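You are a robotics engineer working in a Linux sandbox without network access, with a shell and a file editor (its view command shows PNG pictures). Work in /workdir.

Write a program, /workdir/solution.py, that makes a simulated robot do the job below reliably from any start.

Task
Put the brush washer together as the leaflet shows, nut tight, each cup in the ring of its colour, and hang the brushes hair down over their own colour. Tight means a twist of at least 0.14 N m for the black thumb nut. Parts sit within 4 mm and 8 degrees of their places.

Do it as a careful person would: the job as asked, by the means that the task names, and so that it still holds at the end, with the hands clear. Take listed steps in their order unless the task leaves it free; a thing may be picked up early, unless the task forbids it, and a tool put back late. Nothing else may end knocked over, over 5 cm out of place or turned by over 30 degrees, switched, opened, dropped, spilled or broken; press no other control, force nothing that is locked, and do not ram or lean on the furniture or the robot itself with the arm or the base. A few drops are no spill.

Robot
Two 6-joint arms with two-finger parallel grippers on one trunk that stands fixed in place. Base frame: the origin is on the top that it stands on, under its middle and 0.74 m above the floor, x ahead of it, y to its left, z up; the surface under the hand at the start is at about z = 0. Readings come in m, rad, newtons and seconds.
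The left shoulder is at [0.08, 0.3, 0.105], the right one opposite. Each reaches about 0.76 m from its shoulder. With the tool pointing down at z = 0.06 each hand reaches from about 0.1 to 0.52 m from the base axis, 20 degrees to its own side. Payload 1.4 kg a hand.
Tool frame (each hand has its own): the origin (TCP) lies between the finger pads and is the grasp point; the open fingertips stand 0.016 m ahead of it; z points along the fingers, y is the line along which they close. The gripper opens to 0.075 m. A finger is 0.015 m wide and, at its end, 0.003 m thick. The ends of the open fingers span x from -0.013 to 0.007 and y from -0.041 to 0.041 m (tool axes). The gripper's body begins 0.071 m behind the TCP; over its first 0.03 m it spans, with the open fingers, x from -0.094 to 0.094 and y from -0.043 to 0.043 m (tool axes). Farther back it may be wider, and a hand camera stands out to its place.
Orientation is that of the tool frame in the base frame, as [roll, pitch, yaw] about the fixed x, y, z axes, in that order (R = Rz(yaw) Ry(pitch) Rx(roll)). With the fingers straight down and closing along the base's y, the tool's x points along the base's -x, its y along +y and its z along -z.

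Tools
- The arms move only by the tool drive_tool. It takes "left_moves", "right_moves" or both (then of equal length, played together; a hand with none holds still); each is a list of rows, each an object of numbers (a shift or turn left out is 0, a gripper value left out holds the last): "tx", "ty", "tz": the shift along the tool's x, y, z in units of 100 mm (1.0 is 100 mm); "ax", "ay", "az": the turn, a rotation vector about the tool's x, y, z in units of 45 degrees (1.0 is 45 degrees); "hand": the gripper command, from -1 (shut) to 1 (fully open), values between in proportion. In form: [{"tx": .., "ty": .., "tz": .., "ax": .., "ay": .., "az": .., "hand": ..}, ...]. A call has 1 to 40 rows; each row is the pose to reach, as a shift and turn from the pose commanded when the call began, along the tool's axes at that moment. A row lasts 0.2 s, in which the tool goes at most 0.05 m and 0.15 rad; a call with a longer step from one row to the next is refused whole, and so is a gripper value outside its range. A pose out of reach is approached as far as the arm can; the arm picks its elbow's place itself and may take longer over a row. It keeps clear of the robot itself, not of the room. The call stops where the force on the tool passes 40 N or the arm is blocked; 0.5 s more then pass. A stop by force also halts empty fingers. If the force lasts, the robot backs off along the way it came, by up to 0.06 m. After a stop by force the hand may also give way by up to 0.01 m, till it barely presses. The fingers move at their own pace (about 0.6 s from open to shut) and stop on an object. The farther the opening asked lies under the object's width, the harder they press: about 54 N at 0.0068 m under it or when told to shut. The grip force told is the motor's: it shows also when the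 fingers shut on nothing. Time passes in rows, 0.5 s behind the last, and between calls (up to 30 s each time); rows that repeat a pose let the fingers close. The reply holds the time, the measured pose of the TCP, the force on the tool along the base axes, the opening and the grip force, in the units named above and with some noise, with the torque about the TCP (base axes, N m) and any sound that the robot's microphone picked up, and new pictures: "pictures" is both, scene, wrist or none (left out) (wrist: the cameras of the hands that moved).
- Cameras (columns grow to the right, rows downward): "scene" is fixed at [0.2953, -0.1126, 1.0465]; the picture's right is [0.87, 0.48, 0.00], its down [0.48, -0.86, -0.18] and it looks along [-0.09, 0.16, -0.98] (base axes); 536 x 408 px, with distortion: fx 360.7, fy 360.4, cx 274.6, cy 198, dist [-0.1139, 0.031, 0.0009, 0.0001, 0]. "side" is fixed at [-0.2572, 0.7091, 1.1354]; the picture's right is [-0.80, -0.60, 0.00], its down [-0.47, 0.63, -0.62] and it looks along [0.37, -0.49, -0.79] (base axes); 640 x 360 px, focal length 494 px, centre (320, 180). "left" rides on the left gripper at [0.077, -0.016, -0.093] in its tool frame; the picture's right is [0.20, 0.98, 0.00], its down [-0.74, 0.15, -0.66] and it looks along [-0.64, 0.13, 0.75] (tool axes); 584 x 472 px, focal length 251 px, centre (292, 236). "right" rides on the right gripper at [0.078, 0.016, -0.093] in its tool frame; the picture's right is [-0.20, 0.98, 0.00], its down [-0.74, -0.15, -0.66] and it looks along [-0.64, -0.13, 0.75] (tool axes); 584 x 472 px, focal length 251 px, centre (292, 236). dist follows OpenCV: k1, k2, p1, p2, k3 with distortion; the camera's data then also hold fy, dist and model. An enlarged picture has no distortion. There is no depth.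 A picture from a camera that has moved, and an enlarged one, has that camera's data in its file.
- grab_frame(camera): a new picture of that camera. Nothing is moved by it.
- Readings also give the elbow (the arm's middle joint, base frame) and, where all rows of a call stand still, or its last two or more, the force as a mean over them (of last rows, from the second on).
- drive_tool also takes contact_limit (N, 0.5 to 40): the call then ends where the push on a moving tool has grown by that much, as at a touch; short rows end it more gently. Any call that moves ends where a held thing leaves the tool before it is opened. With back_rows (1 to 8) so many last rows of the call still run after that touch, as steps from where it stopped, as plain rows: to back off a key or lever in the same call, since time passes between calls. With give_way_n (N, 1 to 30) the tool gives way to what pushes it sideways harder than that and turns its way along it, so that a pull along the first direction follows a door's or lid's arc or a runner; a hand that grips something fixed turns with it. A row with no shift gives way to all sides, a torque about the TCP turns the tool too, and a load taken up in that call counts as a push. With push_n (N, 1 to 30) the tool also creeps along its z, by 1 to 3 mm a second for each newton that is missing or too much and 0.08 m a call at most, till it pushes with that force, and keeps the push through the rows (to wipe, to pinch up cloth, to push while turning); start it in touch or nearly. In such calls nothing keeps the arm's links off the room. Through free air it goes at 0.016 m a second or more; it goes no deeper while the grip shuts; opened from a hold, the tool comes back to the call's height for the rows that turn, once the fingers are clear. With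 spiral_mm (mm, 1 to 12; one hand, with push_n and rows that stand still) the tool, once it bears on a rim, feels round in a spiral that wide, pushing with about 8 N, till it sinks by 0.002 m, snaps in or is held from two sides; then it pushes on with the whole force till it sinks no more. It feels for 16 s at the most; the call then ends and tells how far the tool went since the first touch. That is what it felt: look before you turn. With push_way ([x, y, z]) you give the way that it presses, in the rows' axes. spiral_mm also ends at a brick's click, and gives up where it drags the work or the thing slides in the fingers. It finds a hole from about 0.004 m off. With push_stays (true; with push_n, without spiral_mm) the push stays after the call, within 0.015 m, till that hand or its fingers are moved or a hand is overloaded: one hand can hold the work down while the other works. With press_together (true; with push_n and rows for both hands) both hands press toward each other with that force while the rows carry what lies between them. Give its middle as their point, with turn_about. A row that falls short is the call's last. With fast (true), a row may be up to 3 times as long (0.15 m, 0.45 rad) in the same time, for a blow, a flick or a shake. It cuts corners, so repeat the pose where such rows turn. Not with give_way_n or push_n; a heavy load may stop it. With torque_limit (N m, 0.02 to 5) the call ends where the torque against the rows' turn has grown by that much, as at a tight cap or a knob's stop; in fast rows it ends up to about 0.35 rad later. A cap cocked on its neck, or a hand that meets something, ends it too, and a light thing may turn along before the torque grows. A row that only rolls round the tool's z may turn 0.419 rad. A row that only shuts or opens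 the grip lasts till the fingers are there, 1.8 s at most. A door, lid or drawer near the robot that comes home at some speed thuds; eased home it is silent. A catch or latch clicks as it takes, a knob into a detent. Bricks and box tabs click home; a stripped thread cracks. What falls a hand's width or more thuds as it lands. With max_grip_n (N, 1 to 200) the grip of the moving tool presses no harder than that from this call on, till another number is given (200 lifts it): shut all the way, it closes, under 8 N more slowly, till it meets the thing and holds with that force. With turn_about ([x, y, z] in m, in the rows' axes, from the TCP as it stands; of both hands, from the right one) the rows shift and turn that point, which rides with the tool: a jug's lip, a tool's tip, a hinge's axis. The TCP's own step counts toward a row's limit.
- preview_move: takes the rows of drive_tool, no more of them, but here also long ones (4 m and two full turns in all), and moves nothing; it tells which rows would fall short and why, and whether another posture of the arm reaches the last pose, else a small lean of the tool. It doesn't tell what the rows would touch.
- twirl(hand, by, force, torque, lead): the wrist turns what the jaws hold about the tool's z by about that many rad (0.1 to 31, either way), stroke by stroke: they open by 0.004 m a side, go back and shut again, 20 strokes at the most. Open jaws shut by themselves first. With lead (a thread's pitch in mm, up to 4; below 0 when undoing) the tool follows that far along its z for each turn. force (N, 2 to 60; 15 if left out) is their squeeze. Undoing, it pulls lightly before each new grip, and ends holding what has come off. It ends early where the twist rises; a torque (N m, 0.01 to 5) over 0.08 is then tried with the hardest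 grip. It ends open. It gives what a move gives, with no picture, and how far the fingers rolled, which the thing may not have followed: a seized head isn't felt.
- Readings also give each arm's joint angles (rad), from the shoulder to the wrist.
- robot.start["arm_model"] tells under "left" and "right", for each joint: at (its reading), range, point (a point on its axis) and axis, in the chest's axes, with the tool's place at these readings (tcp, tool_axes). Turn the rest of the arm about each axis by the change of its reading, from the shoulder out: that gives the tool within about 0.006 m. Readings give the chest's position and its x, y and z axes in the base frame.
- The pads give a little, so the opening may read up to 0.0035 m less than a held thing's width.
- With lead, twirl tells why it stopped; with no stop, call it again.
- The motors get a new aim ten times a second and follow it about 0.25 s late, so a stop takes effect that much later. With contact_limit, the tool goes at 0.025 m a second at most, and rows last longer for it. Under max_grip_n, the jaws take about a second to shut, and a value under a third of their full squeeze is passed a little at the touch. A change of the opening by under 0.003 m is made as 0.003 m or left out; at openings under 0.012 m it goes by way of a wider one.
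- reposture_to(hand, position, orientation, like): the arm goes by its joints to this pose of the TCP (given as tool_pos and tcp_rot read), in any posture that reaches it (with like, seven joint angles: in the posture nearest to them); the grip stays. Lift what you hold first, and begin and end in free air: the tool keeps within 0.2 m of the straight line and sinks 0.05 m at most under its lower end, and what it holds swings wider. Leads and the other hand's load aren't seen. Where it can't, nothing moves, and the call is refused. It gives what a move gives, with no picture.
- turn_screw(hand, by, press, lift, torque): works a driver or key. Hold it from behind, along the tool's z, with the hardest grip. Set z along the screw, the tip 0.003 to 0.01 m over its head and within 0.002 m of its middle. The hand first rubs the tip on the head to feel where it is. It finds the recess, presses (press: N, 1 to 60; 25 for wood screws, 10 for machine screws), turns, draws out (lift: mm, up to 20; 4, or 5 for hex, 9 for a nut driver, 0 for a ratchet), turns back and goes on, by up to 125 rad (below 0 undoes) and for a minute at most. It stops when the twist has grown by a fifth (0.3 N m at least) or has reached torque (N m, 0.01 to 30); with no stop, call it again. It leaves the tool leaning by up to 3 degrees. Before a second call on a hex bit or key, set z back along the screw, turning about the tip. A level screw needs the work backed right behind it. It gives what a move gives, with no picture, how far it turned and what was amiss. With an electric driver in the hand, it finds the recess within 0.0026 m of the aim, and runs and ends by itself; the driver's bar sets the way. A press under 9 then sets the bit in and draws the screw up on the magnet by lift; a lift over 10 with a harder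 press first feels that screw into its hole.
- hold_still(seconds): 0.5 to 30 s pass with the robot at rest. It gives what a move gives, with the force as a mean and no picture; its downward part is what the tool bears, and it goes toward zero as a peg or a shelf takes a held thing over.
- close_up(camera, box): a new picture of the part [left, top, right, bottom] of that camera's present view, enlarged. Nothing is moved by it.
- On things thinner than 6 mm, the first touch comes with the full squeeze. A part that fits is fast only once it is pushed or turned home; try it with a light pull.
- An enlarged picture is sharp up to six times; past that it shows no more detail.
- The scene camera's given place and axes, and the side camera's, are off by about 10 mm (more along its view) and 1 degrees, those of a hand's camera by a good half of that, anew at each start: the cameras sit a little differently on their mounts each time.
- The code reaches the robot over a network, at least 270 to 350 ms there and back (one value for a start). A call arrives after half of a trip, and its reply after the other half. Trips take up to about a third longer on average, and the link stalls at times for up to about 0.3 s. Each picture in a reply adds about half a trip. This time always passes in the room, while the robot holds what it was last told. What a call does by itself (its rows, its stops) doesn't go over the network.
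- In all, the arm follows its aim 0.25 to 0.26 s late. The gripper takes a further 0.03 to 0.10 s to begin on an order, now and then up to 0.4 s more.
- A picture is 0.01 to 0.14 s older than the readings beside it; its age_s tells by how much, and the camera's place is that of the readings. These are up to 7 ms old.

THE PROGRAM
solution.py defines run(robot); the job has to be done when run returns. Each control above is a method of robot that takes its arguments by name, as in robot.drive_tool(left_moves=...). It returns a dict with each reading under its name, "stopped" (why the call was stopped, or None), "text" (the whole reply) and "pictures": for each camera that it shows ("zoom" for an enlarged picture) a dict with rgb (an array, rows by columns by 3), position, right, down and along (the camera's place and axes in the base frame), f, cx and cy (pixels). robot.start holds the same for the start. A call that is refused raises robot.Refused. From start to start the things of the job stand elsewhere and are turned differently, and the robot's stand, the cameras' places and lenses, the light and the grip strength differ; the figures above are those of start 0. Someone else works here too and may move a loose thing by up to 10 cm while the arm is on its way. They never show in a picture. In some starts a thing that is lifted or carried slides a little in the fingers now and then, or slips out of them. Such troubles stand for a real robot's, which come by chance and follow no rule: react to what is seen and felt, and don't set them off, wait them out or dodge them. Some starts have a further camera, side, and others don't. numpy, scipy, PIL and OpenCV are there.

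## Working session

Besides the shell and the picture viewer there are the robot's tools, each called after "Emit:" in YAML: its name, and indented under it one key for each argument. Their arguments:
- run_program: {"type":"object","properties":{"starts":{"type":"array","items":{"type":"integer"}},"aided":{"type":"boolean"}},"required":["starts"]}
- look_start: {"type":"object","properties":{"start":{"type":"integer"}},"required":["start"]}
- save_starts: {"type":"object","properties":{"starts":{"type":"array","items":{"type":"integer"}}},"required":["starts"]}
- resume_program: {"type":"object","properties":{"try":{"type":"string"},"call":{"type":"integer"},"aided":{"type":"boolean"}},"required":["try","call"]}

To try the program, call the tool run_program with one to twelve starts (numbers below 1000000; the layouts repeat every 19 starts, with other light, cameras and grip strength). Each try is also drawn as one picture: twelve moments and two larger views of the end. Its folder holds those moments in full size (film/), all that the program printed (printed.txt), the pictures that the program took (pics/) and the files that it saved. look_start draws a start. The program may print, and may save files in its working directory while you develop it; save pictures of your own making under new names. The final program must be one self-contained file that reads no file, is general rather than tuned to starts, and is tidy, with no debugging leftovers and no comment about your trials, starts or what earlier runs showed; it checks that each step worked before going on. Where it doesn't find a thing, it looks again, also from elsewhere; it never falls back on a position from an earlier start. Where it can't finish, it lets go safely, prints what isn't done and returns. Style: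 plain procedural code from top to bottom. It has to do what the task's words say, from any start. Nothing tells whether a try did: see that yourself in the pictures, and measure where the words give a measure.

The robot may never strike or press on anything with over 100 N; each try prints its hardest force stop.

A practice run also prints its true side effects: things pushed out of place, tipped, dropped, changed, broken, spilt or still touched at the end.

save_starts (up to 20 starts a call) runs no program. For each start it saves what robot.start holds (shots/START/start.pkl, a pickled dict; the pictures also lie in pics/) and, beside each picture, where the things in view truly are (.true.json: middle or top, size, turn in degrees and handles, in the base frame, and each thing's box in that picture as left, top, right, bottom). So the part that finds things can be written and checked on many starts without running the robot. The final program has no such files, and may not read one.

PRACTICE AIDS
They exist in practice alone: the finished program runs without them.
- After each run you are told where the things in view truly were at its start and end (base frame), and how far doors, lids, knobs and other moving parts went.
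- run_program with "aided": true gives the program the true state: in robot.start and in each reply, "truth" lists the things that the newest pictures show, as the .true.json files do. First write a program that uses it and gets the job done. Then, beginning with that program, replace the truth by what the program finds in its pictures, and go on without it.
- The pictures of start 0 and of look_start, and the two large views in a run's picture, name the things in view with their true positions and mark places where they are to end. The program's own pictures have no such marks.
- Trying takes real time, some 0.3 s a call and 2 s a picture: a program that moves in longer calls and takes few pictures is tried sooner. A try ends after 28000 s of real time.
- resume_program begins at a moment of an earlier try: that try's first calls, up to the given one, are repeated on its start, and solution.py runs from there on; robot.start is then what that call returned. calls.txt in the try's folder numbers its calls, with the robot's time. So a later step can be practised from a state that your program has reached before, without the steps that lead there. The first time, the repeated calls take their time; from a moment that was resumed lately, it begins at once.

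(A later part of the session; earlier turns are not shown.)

```bash
cd /workdir; cat src/4b_sight.py src/4c_find.py
```

```text
# ---------------------------------------------------------------- pictures

def camera_pose(picture):
    axes = np.array([picture["right"], picture["down"], picture["along"]]).T
    return frame(Rotation.from_matrix(axes).as_matrix(), picture["position"])


def view_of(picture, pose, own_hand=None):
    """A picture made ready for fitting, with the balls of the arms that stand in it."""
    balls = [placed_balls(tool_pose(hand), hand_balls(hand, ARMS[hand]["width"], camera=False))
             if hand == own_hand else robot_balls(hand, ARMS[hand]["q"], hand_balls(hand, ARMS[hand]["width"]))
             for hand in HANDS]
    return dict(image=cv2.GaussianBlur(picture["rgb"].astype(np.float32), (0, 0), 0.8), pose=pose,
                f=picture["f"], centre=np.array([picture["cx"], picture["cy"]]), balls=np.vstack(balls), slopes={})


def project(view, points):
    local = (points - view["pose"][:3, 3]) @ view["pose"][:3, :3]
    return view["centre"] + view["f"] * local[..., :2] / local[..., 2:].clip(0.01)


def in_picture(view, pixels, border=6):
    return ((pixels > border) & (pixels < np.array(view["image"].shape[1::-1]) - border)).all(-1)


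def enlarged(camera, pose, point, zoom):
    """Close-up of the part of the camera's picture round a point."""
    lens = CELL["lenses"][camera]
    size = lens["size"]
    corner = np.clip(project(dict(lens, pose=pose), point) - size / zoom / 2, 0, size - size / zoom)
    box = [*corner.tolist(), *(corner + size / zoom).tolist()]
    return CELL["robot"].close_up(camera=camera, box=box)["pictures"]["zoom"]


def hand_view(hand, point=None, zoom=1.6):
    """A new picture of the hand's camera: all of it, or enlarged round a point."""
    arm = ARMS[hand]
    if point is None:
        picture = CELL["robot"].grab_frame(camera=hand)["pictures"][hand]
    else:
        picture = enlarged(hand, tool_pose(hand) @ arm["mount"], point, zoom)
    arm["q"] = angles(shifted(camera_pose(picture) @ np.linalg.inv(MOUNTS[hand]), -SHOULDERS[hand]))
    return view_of(picture, tool_pose(hand) @ arm["mount"], hand)


def framed_view(hand, points, most=5):
    """A new picture of the hand's camera, enlarged as far as all these points stay in it."""
    lens = dict(CELL["lenses"][hand], pose=tool_pose(hand) @ ARMS[hand]["mount"])
    pixels = project(lens, points).clip(0, lens["size"])
    low, high = pixels.min(0), pixels.max(0)
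    ray = np.r_[((low + high) / 2 - lens["centre"]) / lens["f"], 1]
    return hand_view(hand, carry(lens["pose"], ray), np.clip((lens["size"] / (1.25 * (high - low) + 20)).min(), 1.1, most))


def scene_view(point=None):
    """A new picture of the scene camera: enlarged round a point, or all of it pieced together."""
    if point is not None:
        return view_of(enlarged("scene", CELL["scene"], point, 3), CELL["scene"])
    lens = CELL["lenses"]["scene"]
    size, (cx, cy) = lens["size"], 3 * lens["centre"]
    whole = dict(rgb=np.zeros((*(size[::-1] * 3), 3), np.float32), f=2.8 * lens["f"], cx=cx, cy=cy)
    for corner in grid_of(*np.outer(size, [0.32, 0, 0.64])):
        box = [*corner.tolist(), *(corner + 0.36 * size).tolist()]
        tile = CELL["robot"].close_up(camera="scene", box=box)["pictures"]["zoom"]
        scale = whole["f"] / tile["f"]
        shift = [whole[c] - 0.5 - scale * (tile[c] - 0.5) for c in ("cx", "cy")]
        layer = cv2.warpAffine(np.dstack([tile["rgb"], np.ones(size[::-1])]).astype(np.float32),
                               np.c_[scale * np.eye(2), shift], tuple(3 * size))
        covered, filled = layer[..., 3] > 0.999, whole["rgb"].any(2)
        both = covered & filled
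        gain = np.median((whole["rgb"][both] + 1) / (layer[both, :3] + 1), 0) if both.any() else 1
        whole["rgb"][covered & ~filled] = gain * layer[covered & ~filled, :3]
    return view_of(whole, CELL["scene"])


def across_edges(view, points):
    """Pixels of the edge points, and the picture's directions across the edges, out of the thing."""
    pixels = project(view, points[:, :3])
    along, out = (project(view, points[:, :3] + 1e-6 * points[:, k:k + 3]) - pixels for k in (3, 6))
    normals = along[:, ::-1] * [1, -1] / (length(along)[:, None] + 1e-15)
    return pixels, normals * np.where(np.einsum("ij,ij->i", normals, out) < 0, -1, 1)[:, None]


def contrast(steps, shades):
    """How much the colour steps from outside to inside look like the expected ones."""
    return np.where(shades.any(-1), np.einsum("...c,...c->...", steps, shades), 0.45 * length(steps))


def scan(view, thing, trials, grain, keep=3, accept=lambda pose: True):
    """The poses whose outlines suit the picture best. trials: pairs of a pose and shifts for it."""
    trials = [(turn, shifts) for turn, shifts in trials if len(shifts)]
    if not trials:
        return []
    distance = length(trials[0][0][:3, 3] + trials[0][1].mean(0) - view["pose"][:3, 3])
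    blur = float(np.round(np.clip(0.6 * grain * view["f"] / distance, 1, 8)))
    if blur not in view["slopes"]:
        smooth = cv2.GaussianBlur(np.log(view["image"] + 30), (0, 0), blur)
        slopes = np.stack(np.gradient(smooth, axis=(1, 0)), 2) * -2.5 * blur
        slopes[[0, -1]] = slopes[:, [0, -1]] = 0
        view["slopes"][blur] = slopes
    slopes, limit = view["slopes"][blur], np.array(view["image"].shape[1::-1]) - 1
    found = []
    for turn, shifts in trials:
        cells = np.floor((shifts - shifts.min(0)) / max(0.1, distance / 5)) @ [1, 100, 0]
        for cell in np.unique(cells):
            best = shifts[cells == cell]
            middle = best.mean(0)
            points = outline(view, thing, shifted(turn, middle))
            normals = across_edges(view, points)[1]
            for part in (slice(0, None, max(1, len(points) // 22)), slice(None)):
                places = points[part, :3] + (best - middle)[:, None]
                column, row = np.moveaxis(project(view, places).clip(0, limit).astype(int), -1, 0)
                steps = (slopes[row, column] * normals[part, :, None]).sum(2)
                scores = np.tanh(contrast(steps, points[part, 9:]) / 0.12).mean(1)
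                order = np.argsort(-scores)[:max(40, len(best) // 25)]
                best, scores = best[order], scores[order]
            found += [(score, shifted(turn, shift)) for score, shift in zip(scores[:25], best)]
    poses = []
    for _, pose in sorted(found, key=lambda item: -item[0])[:1000]:
        if all(length(gap(pose, other) * [1, 1, 1, 0.04, 0.04, 0.04]) > 0.015 for other in poses) and accept(pose):
            poses.append(pose)
        if len(poses) == keep:
            break
    return poses


def nearest_edges(view, points, reach):
    """For each edge point: its pixel, the way across, how far off the picture's edge lies, and its strength."""
    pixels, normals = across_edges(view, points)
    offsets = np.arange(-reach - 1.5, reach + 1.6, 0.5)
    tracks = (pixels[:, None] + offsets[:, None] * normals[:, None] - 0.5).astype(np.float32)
    aside = (normals[:, None, ::-1] * [1.3, -1.3]).astype(np.float32)
    colours = sum(cv2.remap(view["image"], tracks + k * aside, None, cv2.INTER_LINEAR, borderMode=cv2.BORDER_REPLICATE)
                  for k in (-1, 0, 1)) / 3
    steps = (colours[:, :-4] - colours[:, 4:]) / (colours.mean(1, keepdims=True) + 30)
    strength = contrast(steps, points[:, None, 9:])
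    before, at, after, offsets = strength[:, :-2], strength[:, 1:-1], strength[:, 2:], offsets[3:-3]
    peaks = np.where((at >= before) & (at > after), np.tanh(at / 0.25), -1)
    pick = np.arange(len(points)), (peaks * (1 - 0.5 * (offsets / reach) ** 2)).argmax(1)
    bend = np.minimum(before[pick] - 2 * at[pick] + after[pick], -1e-6)
    off = offsets[pick[1]] + (0.25 * (before[pick] - after[pick]) / bend).clip(-0.5, 0.5)
    return pixels, normals, off, np.where(peaks[pick] > 0, at[pick], 0)


def fit(sights, pose, spread, pivot=None, solids=(), reach=3.0):
    """Move the pose until the outlines lie on the pictures' edges.

    sights: (view, thing) pairs. spread: how far the pose may be off, in mm and degrees, along and
    about the pivot's axes. Returns the pose and the share of the edge points that were met.
    """
    pivot = frame(p=pose[:3, 3]) if pivot is None else pivot
    held, x = np.linalg.inv(pivot) @ pose, np.zeros(6)
    # The seventh unknown is by how many pixels blur and glare make the thing look fatter.
    stiffness = np.diag(1 / np.r_[np.multiply(spread, [MM] * 3 + [DEG] * 3) + 1e-7, 0.7] ** 2)
    for step, share in enumerate((1, 1, 0.7, 0.5, 0.35, 0.25, 0, 0, 0)):
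        moved = pivot @ nudge(x)
        if step in (0, 3, 6):
            shown, total = [], 0
            for view, thing in sights:
                points = outline(view, thing, moved @ held)
                total += len(points)
                points = points[in_picture(view, project(view, points[:, :3]))
                                & ~hidden(points[:, :3], view["pose"][:3, 3], solids, view["balls"])]
                shown.append((view, points, np.linalg.inv(moved)))
            shown = [item for item in shown if len(item[1]) >= 10]
            if not shown:
                return pose, 0.0
        slopes, offs, weights, met = [], [], [], []
        for view, points, back in shown:
            D = moved @ back
            points = np.c_[carry(D, points[:, :3]), points[:, 3:6] @ D[:3, :3].T, points[:, 6:9] @ D[:3, :3].T, points[:, 9:]]
            scale = view["f"] * MM / np.median(length(points[:, :3] - view["pose"][:3, 3]))
            pixels, normals, off, strength = nearest_edges(view, points, max(2.0, 0.8 * scale, share * reach * scale))
            trials = [carry(pivot @ nudge(x + d) @ np.linalg.inv(moved), points[:, :3]) for d in 1e-5 * np.eye(6)]
            slopes.append(np.c_[np.einsum("knd,nd->nk", project(view, np.array(trials)) - pixels, normals) / 1e-5,
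                                points[:, 9:].any(1)])
            offs.append(off)
            weights.append(np.c_[np.tanh(strength / 0.1), 0 * off + max(0.6, 0.3 * scale, 0.4 * share * reach * scale)])
            met.append((strength > 0.035) & (np.abs(off) < max(1.3, 0.65 * scale)))
        slopes, offs, (trust, noise) = np.vstack(slopes), np.concatenate(offs), np.vstack(weights).T
        change = np.zeros(7)
        for _ in range(3):
            weight = 0.3 * trust / (noise ** 2 + (offs - slopes @ change) ** 2)
            change = np.linalg.solve(slopes.T * weight @ slopes + stiffness,
                                     slopes.T @ (weight * offs) - stiffness[:, :6] @ x)
        x = x + change[:6]
    met = np.concatenate(met)
    return pivot @ nudge(x) @ held, met.sum() / max(len(met), 0.25 * total, 16)


# ---------------------------------------------------------------- finding things

# core: height of the thing's middle on its axis; stances: slopes of that axis, in degrees from the
# vertical, at which it rests on the table, the usual one first; headings: the turns to try; marks,
# shade, by: spots on it and how they stand out from the table; beside: darker spots next to it.
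LOOKS = {
    "base": dict(core=12, stances=[0], headings=np.arange(0, 360, 10),
                 marks=[[-76, 0, 12], [38, 66, 12], [38, -66, 12], [-30, 0, 12]], shade="white", by=0.1),
    "cup": dict(core=22, stances=[0, 90, 180], headings=[0], marks=[[0, 0, 45]], shade="white", by=0.0),
    "grid": dict(core=7, stances=[0, 109], headings=[0], marks=[[0, 0, 7]], shade="dark", by=0.08),
    "nut": dict(core=11, stances=[0, 43, 90, 180], headings=[0], marks=[[0, 0, 13]], shade="dark", by=0.08),
    "hanger": dict(core=20, stances=[0], headings=np.arange(0, 120, 6),
                   marks=[[52, 0, 10], [-26, 45, 10], [-26, -45, 10]], shade="white", by=0.12),
    "post": dict(core=55, stances=[90], headings=np.arange(0, 360, 4),
                 marks=[[0, -8, 55], [0, -8, 10], [0, -8, 88]], shade="white", by=0.05,
                 beside=[[15, 0, 55], [-15, 0, 55], [0, 0, -7], [0, 0, 122], [15, 0, 10], [-15, 0, 10]]),
    "brush": dict(core=90, stances=[90], headings=np.arange(0, 360, 5),
                  marks=[[0, 0, 90], [0, 0, 60], [0, 0, 120]], shade=None, by=0.2),
}
RACK = 0.022  # height of a brush's axis in the rack
GOOD_FITS = {"base": 0.5, "cup": 0.55, "grid": 0.62, "nut": 0.7, "hanger": 0.6, "post": 0.45, "brush": 0.62}


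def core_of(kind, pose):
    return pose[..., :3, 3] + LOOKS[kind]["core"] * MM * pose[..., :3, 2]


def onto_table(kind, poses):
    """The shifts that set the thing on the table, with its middle over the origin."""
    return -core_of(kind, poses) * [1, 1, 0] - lowest_point(kind, poses)[..., None] * UP


def resting_poses(kind, stance):
    """The thing at rest over the origin, turned every way."""
    headings = LOOKS[kind]["headings"]
    if stance % 180 and len(headings) == 1:
        headings = np.arange(0, 360, 12)
    poses = frame(spin(2, np.multiply(headings, DEG)) @ spin(1, stance * DEG) @ spin(2, -90 * DEG))
    return shifted(poses, onto_table(kind, poses))


def stance_of(kind, pose):
    return min(LOOKS[kind]["stances"], key=lambda stance: abs(stance * DEG - np.arccos(pose[2, 2].clip(-1, 1))))


def is_lying(pose):
    return abs(pose[2, 2]) < 0.95


def turned_about(pose, point, angle):
    """The pose turned about the vertical through a point."""
    return frame(spin(2, angle), point) @ frame(p=-point) @ pose


def colours_at(view, points):
    pixels = project(view, points)
    column, row = pixels.clip(0, np.array(view["image"].shape[1::-1]) - 1).astype(int).T
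    return np.log(view["image"][row, column] + 30)


def has_its_colour(view, thing, pose):
    """Whether a cup or a brush's handle is of the right colour, or the post's shaft evenly grey."""
    kind = thing["kind"]
    if kind not in ("cup", "brush", "post"):
        return True
    if kind != "cup":
        spots = np.outer(np.arange(52, 160, 3) if kind == "brush" else np.arange(10, 90, 3), UP)
    elif (view["pose"][:3, 3] - pose[:3, 3]) @ pose[:3, 2] > 0.055:
        spots = circle(26, 45, "any", 40)[:, :3]
    else:
        spots = circle(12, 12, "any", 20)[:, :3]
    spots = carry(pose, spots * MM)
    spots = spots[in_picture(view, project(view, spots)) & ~hidden(spots, view["pose"][:3, 3], [], view["balls"])]
    if len(spots) < 5:
        return False
    colours = colours_at(view, spots)
    hues = colours @ np.array([SHADES[colour] for colour in COLOURS]).T
    if kind == "post":
        dev_post(np.percentile(np.abs(hues).max(1), 75), np.percentile(length(np.diff(colours, axis=0)), 75))  #DEV
        return np.percentile(np.abs(hues).max(1), 75) < 0.3 and np.percentile(length(np.diff(colours, axis=0)), 75) < 0.2
    own = COLOURS.index(thing["colour"])
    return np.median(hues[:, own] - np.delete(hues, own, 1).max(1)) > (0 if len(hues) > 20 and kind == "cup" else 0.2)


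def ends_like_the_post(view, pose):
    """Whether a lying bar ends where the post does, with the table showing on both sides of the stud."""
    flat = frame(spin(2, heading(pose[:3, 2])), pose[:3, 3])

    def stands_out(along, across):
        spots = grid_of(along, across, [0.0]) * MM
        aside = np.where(spots[:, 1:2] < 0, -1, 1) * [0, 0.022, 0] + spots * [1, 0, 1]
        return np.median(length(colours_at(view, carry(flat, spots)) - colours_at(view, carry(flat, aside))))

    body = stands_out(np.arange(10, 90, 5), [-5, -1, 1, 5])
    ends = max(stands_out([118, 121, 124, 127], [-6.5, 6.5]), stands_out([-13, -11, -9], [-5, -1, 1, 5]))
    return ends < 0.75 * body


def is_taken(name, pose):
    """Whether another thing of its kind is known to be at this pose."""
    kind = THINGS[name]["kind"]
    return any(other != name and thing["kind"] == kind and thing["pose"] is not None
               and length(core_of(kind, thing["pose"]) - core_of(kind, pose)) < 0.02 for other, thing in THINGS.items())


def search(view, name, trials, grain, spread, guess=None):
    """The thing in this view, going by trial poses and a guess: (share of its outline, pose or None)."""
    thing = THINGS[name]
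    kind = thing["kind"]

    def possible(pose):
        from_above = abs(unit(view["pose"][:3, 3] - pose[:3, 3]) @ pose[:3, 2]) < 0.5 and guess is None
        return not is_taken(name, pose) and (kind != "post" or not from_above or ends_like_the_post(view, pose))

    def starts():
        yield from [] if guess is None else [guess]
        nearby = grid_of(np.arange(-6, 7), np.arange(-6, 7), [0]) * grain * 0.6
        twins = sum(other["kind"] == kind for other in THINGS.values())
        for pose in scan(view, thing, trials, grain, 3 + twins, possible):
            yield scan(view, thing, [(pose, nearby)], grain, 1)[0]

    best = (GOOD_FITS[kind] if guess is None else 0.52, None)
    for start in starts():
        pivot = frame(p=core_of(kind, start))
        pose, share = fit([(view, thing)], start, spread, pivot, known_solids([name]), reach=1.5 * grain / MM)
        dev_candidate(view, name, pose, share)  #DEV
        if share > best[0] and possible(pose) and has_its_colour(view, thing, pose):
            best = (share + 0.08 * (start is guess), pose)
        if best[0] > 0.85:
            break
    return best if best[1] is not None else (0, None)


def table_spots(step):
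    """Points on the table within reach of the arms."""
    spots = grid_of(np.arange(0.02, 0.69, step), np.arange(-0.45, 0.65, step), [0.0])
    if THINGS["leaflet"]["pose"] is not None:
        x, y, _ = carry(np.linalg.inv(THINGS["leaflet"]["pose"]), spots).T
        spots = spots[(x < 0) | (y > 0.2)]
    return spots[np.minimum(*[length(spots - SHOULDERS[hand]) for hand in HANDS]) < 0.7]


def likely_poses(view, thing, stance, spots):
    """Trials for the thing in this stance, at those of the spots where the picture has its colours."""
    kind, look = thing["kind"], LOOKS[thing["kind"]]
    if kind == "cup" and stance:
        look = dict(marks=[[0, 0, 12]], shade=None, by=0.1)
    shade = SHADES[look["shade"] or thing["colour"]]
    table = np.median(colours_at(view, spots), 0)
    turns, trials = resting_poses(kind, stance), []
    if kind == "brush" and not thing["fell"]:
        turns = shifted(turns, (RACK - turns[0, 2, 3]) * UP)
    if kind in ("post", "brush"):
        middle = colours_at(view, spots + carry(turns[0], np.array(look["marks"][0]) * MM)) - table
        grey = np.abs(middle @ np.array([SHADES["red"], SHADES["yellow"]]).T - 0.08).max(1) < 0.16
        spots = spots[(middle @ shade > look["by"]) & (grey | bool(thing["colour"]))]
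    for turn in turns:
        likely, marks = spots, carry(turn, np.array(look["marks"]) * MM)
        for mark in marks:
            likely = likely[(colours_at(view, likely + mark) - table) @ shade > look["by"]]
        for spot in look.get("beside", []):
            step = colours_at(view, likely + marks[0]) - colours_at(view, likely + carry(turn, np.array(spot) * MM))
            likely = likely[step @ shade > 0.1]
        trials.append((turn, likely))
    return trials


def search_table(view, name, unknown_height=False):
    """Look for the thing wherever the view shows the table; if it fell, in all stances and on other things too."""
    thing = THINGS[name]
    kind, spots = thing["kind"], table_spots(0.003)
    spots = spots[in_picture(view, project(view, spots))]
    for solid in known_solids([name]) if kind != "brush" and not thing["fell"] else []:
        for height in (0.004, 0.022):
            spots = spots[distance_to(solid, spots + height * UP) > 0.003]
    if not len(spots):
        return None
    found = []
    for stance in LOOKS[kind]["stances"][:None if thing["fell"] else 1]:
        height = 30 if unknown_height else 10 if thing["fell"] else 3 if stance else 0
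        oriented = stance % 180 > 0 or len(LOOKS[kind]["headings"]) > 1
        found.append(search(view, name, likely_poses(view, thing, stance, spots), 0.003, [6, 6, height, 0.3, 0.3, 6 * oriented]))
    pose = max(found, key=lambda item: item[0])[1]
    if pose is not None and (thing["fell"] or kind == "brush" and CELL["rack"]):
        return come_to_rest(view, name, pose)
    return pose


def come_to_rest(view, name, pose):
    """The pose moved along the line of sight until the thing lies on the table, or on what is under it."""
    kind = THINGS[name]["kind"]
    core = core_of(kind, pose)
    if kind == "brush" and any(distance_to(solid, core[None] * [1, 1, 0]) < 0.025 and solid[0][:3, 0] @ pose[:3, 2] > 0.99
                               for solid in CELL["rack"]):
        return along_sight(view, pose, core, RACK)
    poses = np.array([along_sight(view, pose, core, core[2] - lowest_point(kind, pose) + rise)
                      for rise in np.arange(0, 0.15, 0.002)])
    return poses[np.argmax(room_of(name, poses) > -0.004)]


def along_sight(view, pose, point, height):
    """The pose moved along the line of sight until this point of it is at that height."""
    sight = point - view["pose"][:3, 3]
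    return shifted(pose, sight * (height - point[2]) / sight[2])


def search_near(view, name, loose=False):
    """Look for the thing where it should be. loose: the camera's place is known only roughly."""
    thing = THINGS[name]
    kind, pose = thing["kind"], thing["pose"]
    oriented = is_lying(pose) or len(LOOKS[kind]["headings"]) > 1
    steps = np.arange(-0.02, 0.0201, 0.002)
    shifts = grid_of(steps, steps, [-0.008, 0.0, 0.008])
    trials = [(turned_about(pose, core_of(kind, pose), turn * DEG), shifts) for turn in ([0, -4, 4] if oriented else [0])]
    lean = 5 if thing["fell"] else 1 if loose or is_lying(pose) else 0.3
    found = [search(view, name, trials, 0.002, [6, 6, 5, lean, lean, 5 * oriented], pose)]
    for stance in LOOKS[kind]["stances"] if thing["fell"] else []:
        place = core_of(kind, pose) * [1, 1, 0] + lowest_point(kind, pose) * UP
        trials = [(shifted(turn, place), shifts[1::3]) for turn in resting_poses(kind, stance)]
        found.append(search(view, name, trials, 0.002, [6, 6, 5, lean, lean, 8]))
    return max(found, key=lambda item: item[0])[1]


def find_leaflet(view):
    shifts = grid_of(np.arange(0.4, 0.68, 0.007), np.arange(-0.2, 0.3, 0.007), [0.0])
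    trials = [(frame(spin(2, turn * DEG)), shifts) for turn in range(-12, 13, 3)]
    fits = [fit([(view, THINGS["leaflet"])], start, [8, 8, 3, 1, 3, 3], reach=10)
            for start in scan(view, THINGS["leaflet"], trials, 0.008)]
    pose, share = max(fits, key=lambda item: item[1])
    dev_candidate(view, "leaflet", pose, share)  #DEV
    return pose if share > 0.4 else None


def note_pose(name, pose):
    """Remember where a thing is; what is seated on the base goes along with it."""
    if name == "base" and THINGS[name]["pose"] is not None:
        change = pose @ np.linalg.inv(THINGS[name]["pose"])
        for thing in THINGS.values():
            if thing["seated"]:
                thing["pose"] = change @ thing["pose"]
    THINGS[name]["pose"] = pose


def level(pose, height=0.0):
    return frame(spin(2, heading(pose[:3, 0])), [*pose[:2, 3], height])


def note_area():
    found = [body_of(thing["kind"], thing["pose"])[:, :2] for name, thing in THINGS.items()
             if thing["pose"] is not None and name != "leaflet"]
    if found:
        CELL["area"] = ConvexHull(np.vstack(found)).equations


def note_rack():
    """The rack is known from the brushes that lie in it."""
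    for thing in THINGS.values():
        if thing["kind"] == "brush" and thing["pose"] is not None:
            tip = frame(spin(2, heading(thing["pose"][:3, 2])), thing["pose"][:3, 3] * [1, 1, 0])
            CELL["rack"] += [block(half, 16, 0, top, tip @ frame(p=[x * MM, 0, 0]))
                             for x, half, top in ((85, 40, 5), (57, 4, 22), (114, 4, 22))]
```

```bash
cd /workdir; cat src/5_plan.py src/5b_calib.py
```

```text
# ---------------------------------------------------------------- grasps

# at: place of the grip on the thing's axis; below: how far the fingertips reach under it;
# width and open: finger opening on the thing and on the way to it; force: squeeze in N;
# depth: how far the thing goes into its seat; turns: its equal turns about its axis;
# twist: how many degrees it may turn about that axis as the fingers close;
# slack: how many degrees short of a stance it may be let go, to tip into it by itself.
GRIPS = {
    "cup": dict(at=[35], below=11, width=54, open=75, force=14, depth=7, turns=24, twist=0, slack=18),
    "grid": dict(at=[47], below=8, width=12, open=30, force=20, depth=41, turns=24, twist=0, slack=35),
    "post": dict(at=[80, 68], below=6, width=18.4, open=38, force=45, depth=24, turns=6, twist=8, slack=0),
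    "hanger": dict(at=[16.5], below=5, width=33, open=50, force=35, depth=32, turns=3, twist=3, slack=0),
    "nut": dict(at=[11], below=5.5, width=28, open=46, force=25, depth=6, turns=24, twist=0, slack=18),
    "brush": dict(at=[94, 132], below=7, width=10.5, open=24, force=30, depth=71.5, turns=36, twist=0, slack=0),
}
HOVER = 0.065
NUT_HOME = frame(p=[0, 0, 0.020])  # the tight nut on the hanger; it is set on 6 mm higher
NUT_TWIST = 0.22  # N m


def holding_poses(kind, pose, yaw, tilt, at):
    """Tool poses with these headings and tilts that hold the thing at these places on its axis."""
    R = pointing_down(yaw, tilt)
    points = pose[:3, 3] + at[:, None] * pose[:3, 2]
    below = np.minimum(GRIPS[kind]["below"] * MM, points[:, 2] - 0.002)
    bite = 0.016 - (below - 0.0062 * np.abs(np.sin(tilt))) / np.cos(tilt)
    return frame(R, points - bite[:, None] * R[:, :, 2])


def grasp_poses(kind, pose):
    """Tool poses that hold the thing where it stands or lies, and how plain each is, from 0 to 1."""
    usual = stance_of(kind, pose) == LOOKS[kind]["stances"][0]
    yaws = heading(pose[:3, 2]) + np.array([0, np.pi]) if is_lying(pose) else np.arange(24) * 15 * DEG
    tilts = np.arange(-45, 56, 5) if is_lying(pose) or not usual else np.array([0, 8, 16, 24, 32, 40, -12])
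    places = GRIPS[kind]["at"] + [12] * (kind == "cup" and not usual)
    leans = np.arange(-36, 37, 12) if kind == "brush" and is_lying(pose) else [0]
    yaw, tilt, at, lean = grid_of(yaws, tilts * DEG, np.multiply(places, MM), np.multiply(leans, DEG)).T
    poses = pose @ frame(spin(2, lean)) @ np.linalg.inv(pose) @ holding_poses(kind, pose, yaw, tilt, at)
    balls = placed_balls(poses, hand_balls("left", GRIPS[kind]["open"] * MM, camera=False))
    free = np.min([distance_to(solid, balls[..., :3].reshape(-1, 3)) for solid in solids_of(kind, pose)], 0)
    fits = (free.reshape(len(poses), -1) - balls[..., 3]).min(1) > -0.001
    return poses[fits], (1 - 0.6 * np.abs(lean) - 0.3 * np.abs(tilt) * (not is_lying(pose)))[fits]


def rating(hand, poses, rises, opening, without, margin=0.02):
    """How well the hand can work at each pose and at these heights over it; under 0 it cannot."""
    q = np.stack([joints_for(hand, raised(poses, rise)) for rise in rises])
    bent = np.nan_to_num(q[..., 2]).min(0) - STRETCHED
    score = np.minimum((joint_room(q).min(0) - margin) / 0.2, bent / 0.7).clip(max=1)
    for row in q:
        able = np.flatnonzero(score > 0)
        if len(able):
            free = clearance(hand, row[able], opening, without=without, alone=True)
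            score[able] = np.minimum(score[able], 0.1 + free / 0.01)
    return score


def best_seat_pose(hand, name, seat, grip):
    """Best of the thing's equal turns in which to set it into its seat: (rating, tool pose)."""
    kind = THINGS[name]["kind"]
    sizes = GRIPS[kind]
    poses = seat @ frame(spin(2, np.arange(sizes["turns"]) * 2 * np.pi / sizes["turns"])) @ np.linalg.inv(grip)
    top = sizes["depth"] * MM + 0.008
    score = rating(hand, poses, (0, top / 2, top), (sizes["width"] + 11) * MM, [name])
    to_middle = THINGS["base"]["pose"][:2, 3] - seat[:2, 3]
    score = np.where(score > 0, score + 0.02 * (1 - poses[:, :2, 0] @ to_middle / 0.3), score)
    return score.max() * (kind in ("post", "brush") or grip[2, 2] < -0.73), poses[score.argmax()]


def setting_down(kind, grip, stance, yaws):
    """For each heading of the tool: its pose to let the held thing go over the origin, and the thing's pose at rest."""
    held = np.arctan2(-grip[0, 2], -grip[2, 2])
    tilt = held - np.copysign(stance * DEG, held)
    slack = GRIPS[kind]["slack"] * DEG
    short = tilt - np.clip(tilt - np.clip(tilt, -20 * DEG, 30 * DEG), -slack, slack)
    tools, rests = (frame(pointing_down(yaws, angle)) for angle in (short, tilt))
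    return shifted(tools, onto_table(kind, tools @ grip)), shifted(rests @ grip, onto_table(kind, rests @ grip))


def ways_down(hand, kind, grip):
    """The stances in which the thing, held like this, can be set on the table, each with a rating."""
    ways = []
    for rank, stance in enumerate(LOOKS[kind]["stances"]):
        tool = setting_down(kind, grip, stance, 0.0)[0]
        balls = placed_balls(tool, hand_balls(hand, GRIPS[kind]["width"] * MM))
        if (balls[:, 2] - balls[:, 3]).min() > 0 and tool[2, 2] < -0.55 and stance != 43:
            ways.append((0.3 ** rank * tool[2, 2] ** 2, stance))
    return sorted(ways)[::-1]


def within_reach(hand, tool):
    """The pose, or one with the held thing in the same place and the tool tilted until the arm can reach it."""
    grip = ARMS[hand]["grip"]
    point = (tool @ grip)[:3, 3]
    sideways = np.cross(point - SHOULDERS[hand], UP) / length((point - SHOULDERS[hand])[:2])
    for tilt in np.arange(0, 26) * DEG:
        pose = frame(p=point) @ nudge(np.r_[0, 0, 0, tilt * sideways]) @ frame(p=-point) @ tool
        if joint_room(joints_for(hand, pose)) > 0.005:
            return pose
    raise Trouble("the pose is out of reach")


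def best_grasp(name, pose, seat):
    """Best way to take a thing from its pose to a seat, or else to the table: (rating, hand, pose in the tool)."""
    kind = THINGS[name]["kind"]
    poses, plain = grasp_poses(kind, pose)
    grips = np.linalg.inv(poses) @ pose
    best = (0, None, None)
    for hand in HANDS:
        score = plain * rating(hand, poses, (0, 0.025, HOVER), GRIPS[kind]["open"] * MM, [name])
        for failed_hand, tool in THINGS[name]["failed"]:
            score[(length(gap(tool, poses) * [8, 8, 8, 1, 1, 1]) < 0.5) & (failed_hand == hand)] *= 0.3
        tried = set()
        for k in np.argsort(-score):
            if score[k] <= best[0]:
                break
            axis = tuple(grips[k, :3, 2:].round(3).ravel())
            if axis in tried and GRIPS[kind]["turns"] > 6:
                continue
            tried.add(axis)
            if seat is None:
                onward = max([worth for worth, _ in ways_down(hand, kind, grips[k])], default=0)
            else:
                onward = min(1, best_seat_pose(hand, name, seat, grips[k])[0])
            best = max(best, (score[k] * onward, hand, grips[k]), key=lambda item: item[0])
    return best


def best_stroke(pose):
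    """The hand and the tool poses for a long clockwise turn round the nut, with little tilt."""
    best = (0, None, None)
    for hand in HANDS:
        for tilt in np.array([0, 5, 10, 16, 24, -8, -16]) * DEG:
            poses = holding_poses("nut", pose, *grid_of(-np.arange(80) * 0.12, tilt, GRIPS["nut"]["at"][0] * MM).T)
            able = rating(hand, poses, [0.0], GRIPS["nut"]["open"] * MM, ["nut"], margin=0.04) > 0
            for run in np.split(np.arange(len(poses)), np.flatnonzero(np.diff(able)) + 1):
                run = run[max(0, len(run) // 2 - 13):][:26]
                best = max(best, (able[run].sum() * (1 - abs(tilt)), hand, poses[run]), key=lambda item: item[0])
    if best[0] < 4:
        raise Trouble("no hand can turn the nut")
    return best[1:]


def relay_spot(hand, name, seat):
    """Where to set the held thing down so that it can be taken further: (tool pose, the thing's pose at rest)."""
    kind, grip = THINGS[name]["kind"], ARMS[hand]["grip"]
    places = grid_of(np.arange(0.14, 0.5, 0.02), np.arange(-0.15, 0.46, 0.02), [0.0])[:, None]
    best = (0, None, None)
    for worth, stance in ways_down(hand, kind, grip):
        tools, rests = (shifted(poses, places).reshape(-1, 4, 4)
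                        for poses in setting_down(kind, grip, stance, np.arange(24) * 15 * DEG))
        able = np.flatnonzero((joint_room(joints_for(hand, tools)) > 0.1) & (beyond_area(core_of(kind, rests)) < -0.03))
        able = CELL["rng"].permutation(able)[:1500]
        able = able[room_of(name, rests[able]) > 0.022][:200] if len(able) else able
        scores = rating(hand, tools[able], (0, 0.03, HOVER), (GRIPS[kind]["width"] + 11) * MM, [name])
        for score, k in sorted(zip(scores[scores > 0].round(1), able[scores > 0]), key=lambda item: -item[0])[:40]:
            if worth * score > best[0]:
                onward = best_grasp(name, rests[k], seat)[0] or 0.03 * best_grasp(name, rests[k], None)[0]
                best = max(best, (worth * score * onward, tools[k], rests[k]), key=lambda item: item[0])
            if best[0] > 0.6 * worth * score:
                break
    if best[1] is None:
        raise Trouble(f"there is no place to lay the {name} down")
    dev_note("relay", name, best[0], best[2][:3, 3] / MM, best[2][:3, 2])  #DEV
    return best[1:]


# ---------------------------------------------------------------- calibration

def calibrate_camera(hand):
    """Find how the camera sits on the hand from pictures of the fingers."""
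    arm, sights = ARMS[hand], []
    for opening in (0.03, WIDEST):
        width = set_fingers(hand, opening)
        view = hand_view(hand, carry(tool_pose(hand), [0, 0, -0.008]), 1.25)
        sights.append((dict(view, pose=MOUNTS[hand], balls=()), dict(kind="fingers", opening=width)))
    steps = np.arange(-0.0165, 0.017, 0.0015)
    starts = [start for view, fingers in sights
              for start in scan(view, fingers, [(np.eye(4), grid_of(steps, steps, steps))], 0.001, keep=2)]
    fits = [fit(sights, start, [8, 8, 8, 0.5, 0.5, 0.5], np.eye(4), reach=2.5) for start in starts]
    seen, share = max(fits, key=lambda item: item[1])
    dev_note("fingers", hand, share, gap(np.eye(4), seen) / ([MM] * 3 + [DEG] * 3), views=sights, pose=seen)  #DEV
    if share < 0.6:
        raise Trouble(f"the {hand} camera does not show the fingers")
    arm["mount"] = np.linalg.inv(seen) @ MOUNTS[hand]


def view_postures(hand, point, distances, tilts):
    """Joint angles at which the hand's camera shows the point over the fingers."""
    rng = CELL["rng"]
    R = pointing_down(rng.uniform(-np.pi, np.pi, 6000), rng.uniform(*tilts, 6000) * DEG) \
        @ spin(0, rng.uniform(-25, 25, 6000) * DEG)
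    ahead = ARMS[hand]["mount"][:3, 3] + np.outer(rng.uniform(*distances, 6000), [-0.36, 0, 0.93])
    q = joints_for(hand, frame(R, point - np.einsum("nij,nj->ni", R, ahead)))
    q = q[(joint_room(q) > 0.1) & (q[:, 2] > STRETCHED) & (np.abs(q[:, 4]) < 1.3) & (np.abs(q[:, 5]) < 1.7)][:200]
    return q[clearance(hand, q, WIDEST, floor=HEADROOM) > 0.025] if len(q) else q


def viewpoints(hand, point, count, distances=(0.2, 0.3)):
    """Some postures to look at the point from, unlike each other."""
    q = view_postures(hand, point, distances, (-30, 50))
    if not len(q):
        raise Trouble("there is no place to look from")
    chosen = [q[length(q - READY).argmin()]]
    while len(chosen) < count:
        chosen.append(q[length((q[:, None] - chosen) * [2, 2, 2, 1.5, 1, 0.7]).min(1).argmax()])
    ordered = chosen[:1]
    for _ in chosen[1:]:
        ordered.append(min((c for c in chosen if not any(c is d for d in ordered)),
                           key=lambda c: length(c - ordered[-1])))
    return ordered


def solve_arm(hand, sightings, mount):
    """Fit joint offsets, shoulder and camera to the base as seen from several postures. Returns the worst miss."""
    arm, base = ARMS[hand], THINGS["base"]["pose"]
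    q, seen = (np.array(column) for column in zip(*sightings))
    spread = np.r_[np.array([0.5, 0.5, 1, 3, 1.5, 2.5]) * DEG, [0.01] * 3, [0.0006] * 3, [0.25 * DEG] * 3,
                   0.04, 0.04, 4 * DEG]
    noise = np.r_[0.0005, 0.0005, 0.0007, [0.25 * DEG] * 3]

    def unpack(x):
        x = x * spread
        return x[:6], SHOULDERS[hand] + x[6:9], mount @ nudge(x[9:15]), base @ nudge([*x[15:17], 0, 0, 0, x[17]])

    def misses(x):
        offsets, origin, camera, pose = unpack(x)
        at_ready = links(READY + offsets)[3][:3, 3] + origin - links(READY)[3][:3, 3] - SHOULDERS[hand]
        return np.r_[(gap(pose, shifted(links(q + offsets)[3], origin) @ camera @ seen) / noise).ravel(),
                     x, at_ready / 0.004]

    solution = least_squares(misses, np.zeros(len(spread)), max_nfev=30)
    arm["offsets"], arm["origin"], arm["mount"], pose = unpack(solution.x)
    note_pose("base", pose)
    dev_note("solve", hand, len(q), np.abs(solution.fun[:6 * len(q)]).max(), arm["offsets"] / DEG, (arm["origin"] - SHOULDERS[hand]) / MM, solution.x[9:15], pose[:2, 3] / MM)  #DEV
    return np.abs(solution.fun[:6 * len(q)]).max()


def calibrate_arm(hand):
    """Look at the base from several sides to learn where the tool truly is at given readings."""
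    arm, base = ARMS[hand], THINGS["base"]
    mount, sightings = arm["mount"], []
    arm.update(offsets=np.zeros(6), origin=SHOULDERS[hand])
    try:
        for q in viewpoints(hand, base["pose"][:3, 3], 5):
            travel(hand, q)
            view = hand_view(hand, base["pose"][:3, 3], 1.3)
            reach = 0.06 if len(sightings) < 2 else 0.03
            steps = np.arange(-reach, reach + 1e-6, 0.004)
            trials = [(turned_about(base["pose"], base["pose"][:3, 3], turn * DEG),
                       grid_of(steps, steps, np.arange(-2, 3) * reach / 4)) for turn in (-6, 0, 6)]
            pose = search(view, "base", trials, 0.004, [15, 15, 15, 5, 5, 5])[1]
            if pose is None:
                raise Trouble("the base is not where it was")
            pose = fit([(view, base)], pose, [15, 15, 15, 5, 5, 5], reach=2)[0]
            sightings.append((arm["q"], np.linalg.inv(view["pose"]) @ pose))
            if solve_arm(hand, sightings, mount) > 5:
                raise Trouble("the views of the base do not agree")
    except Trouble:
        arm.update(offsets=np.zeros(6), origin=SHOULDERS[hand], mount=mount)
        raise
```

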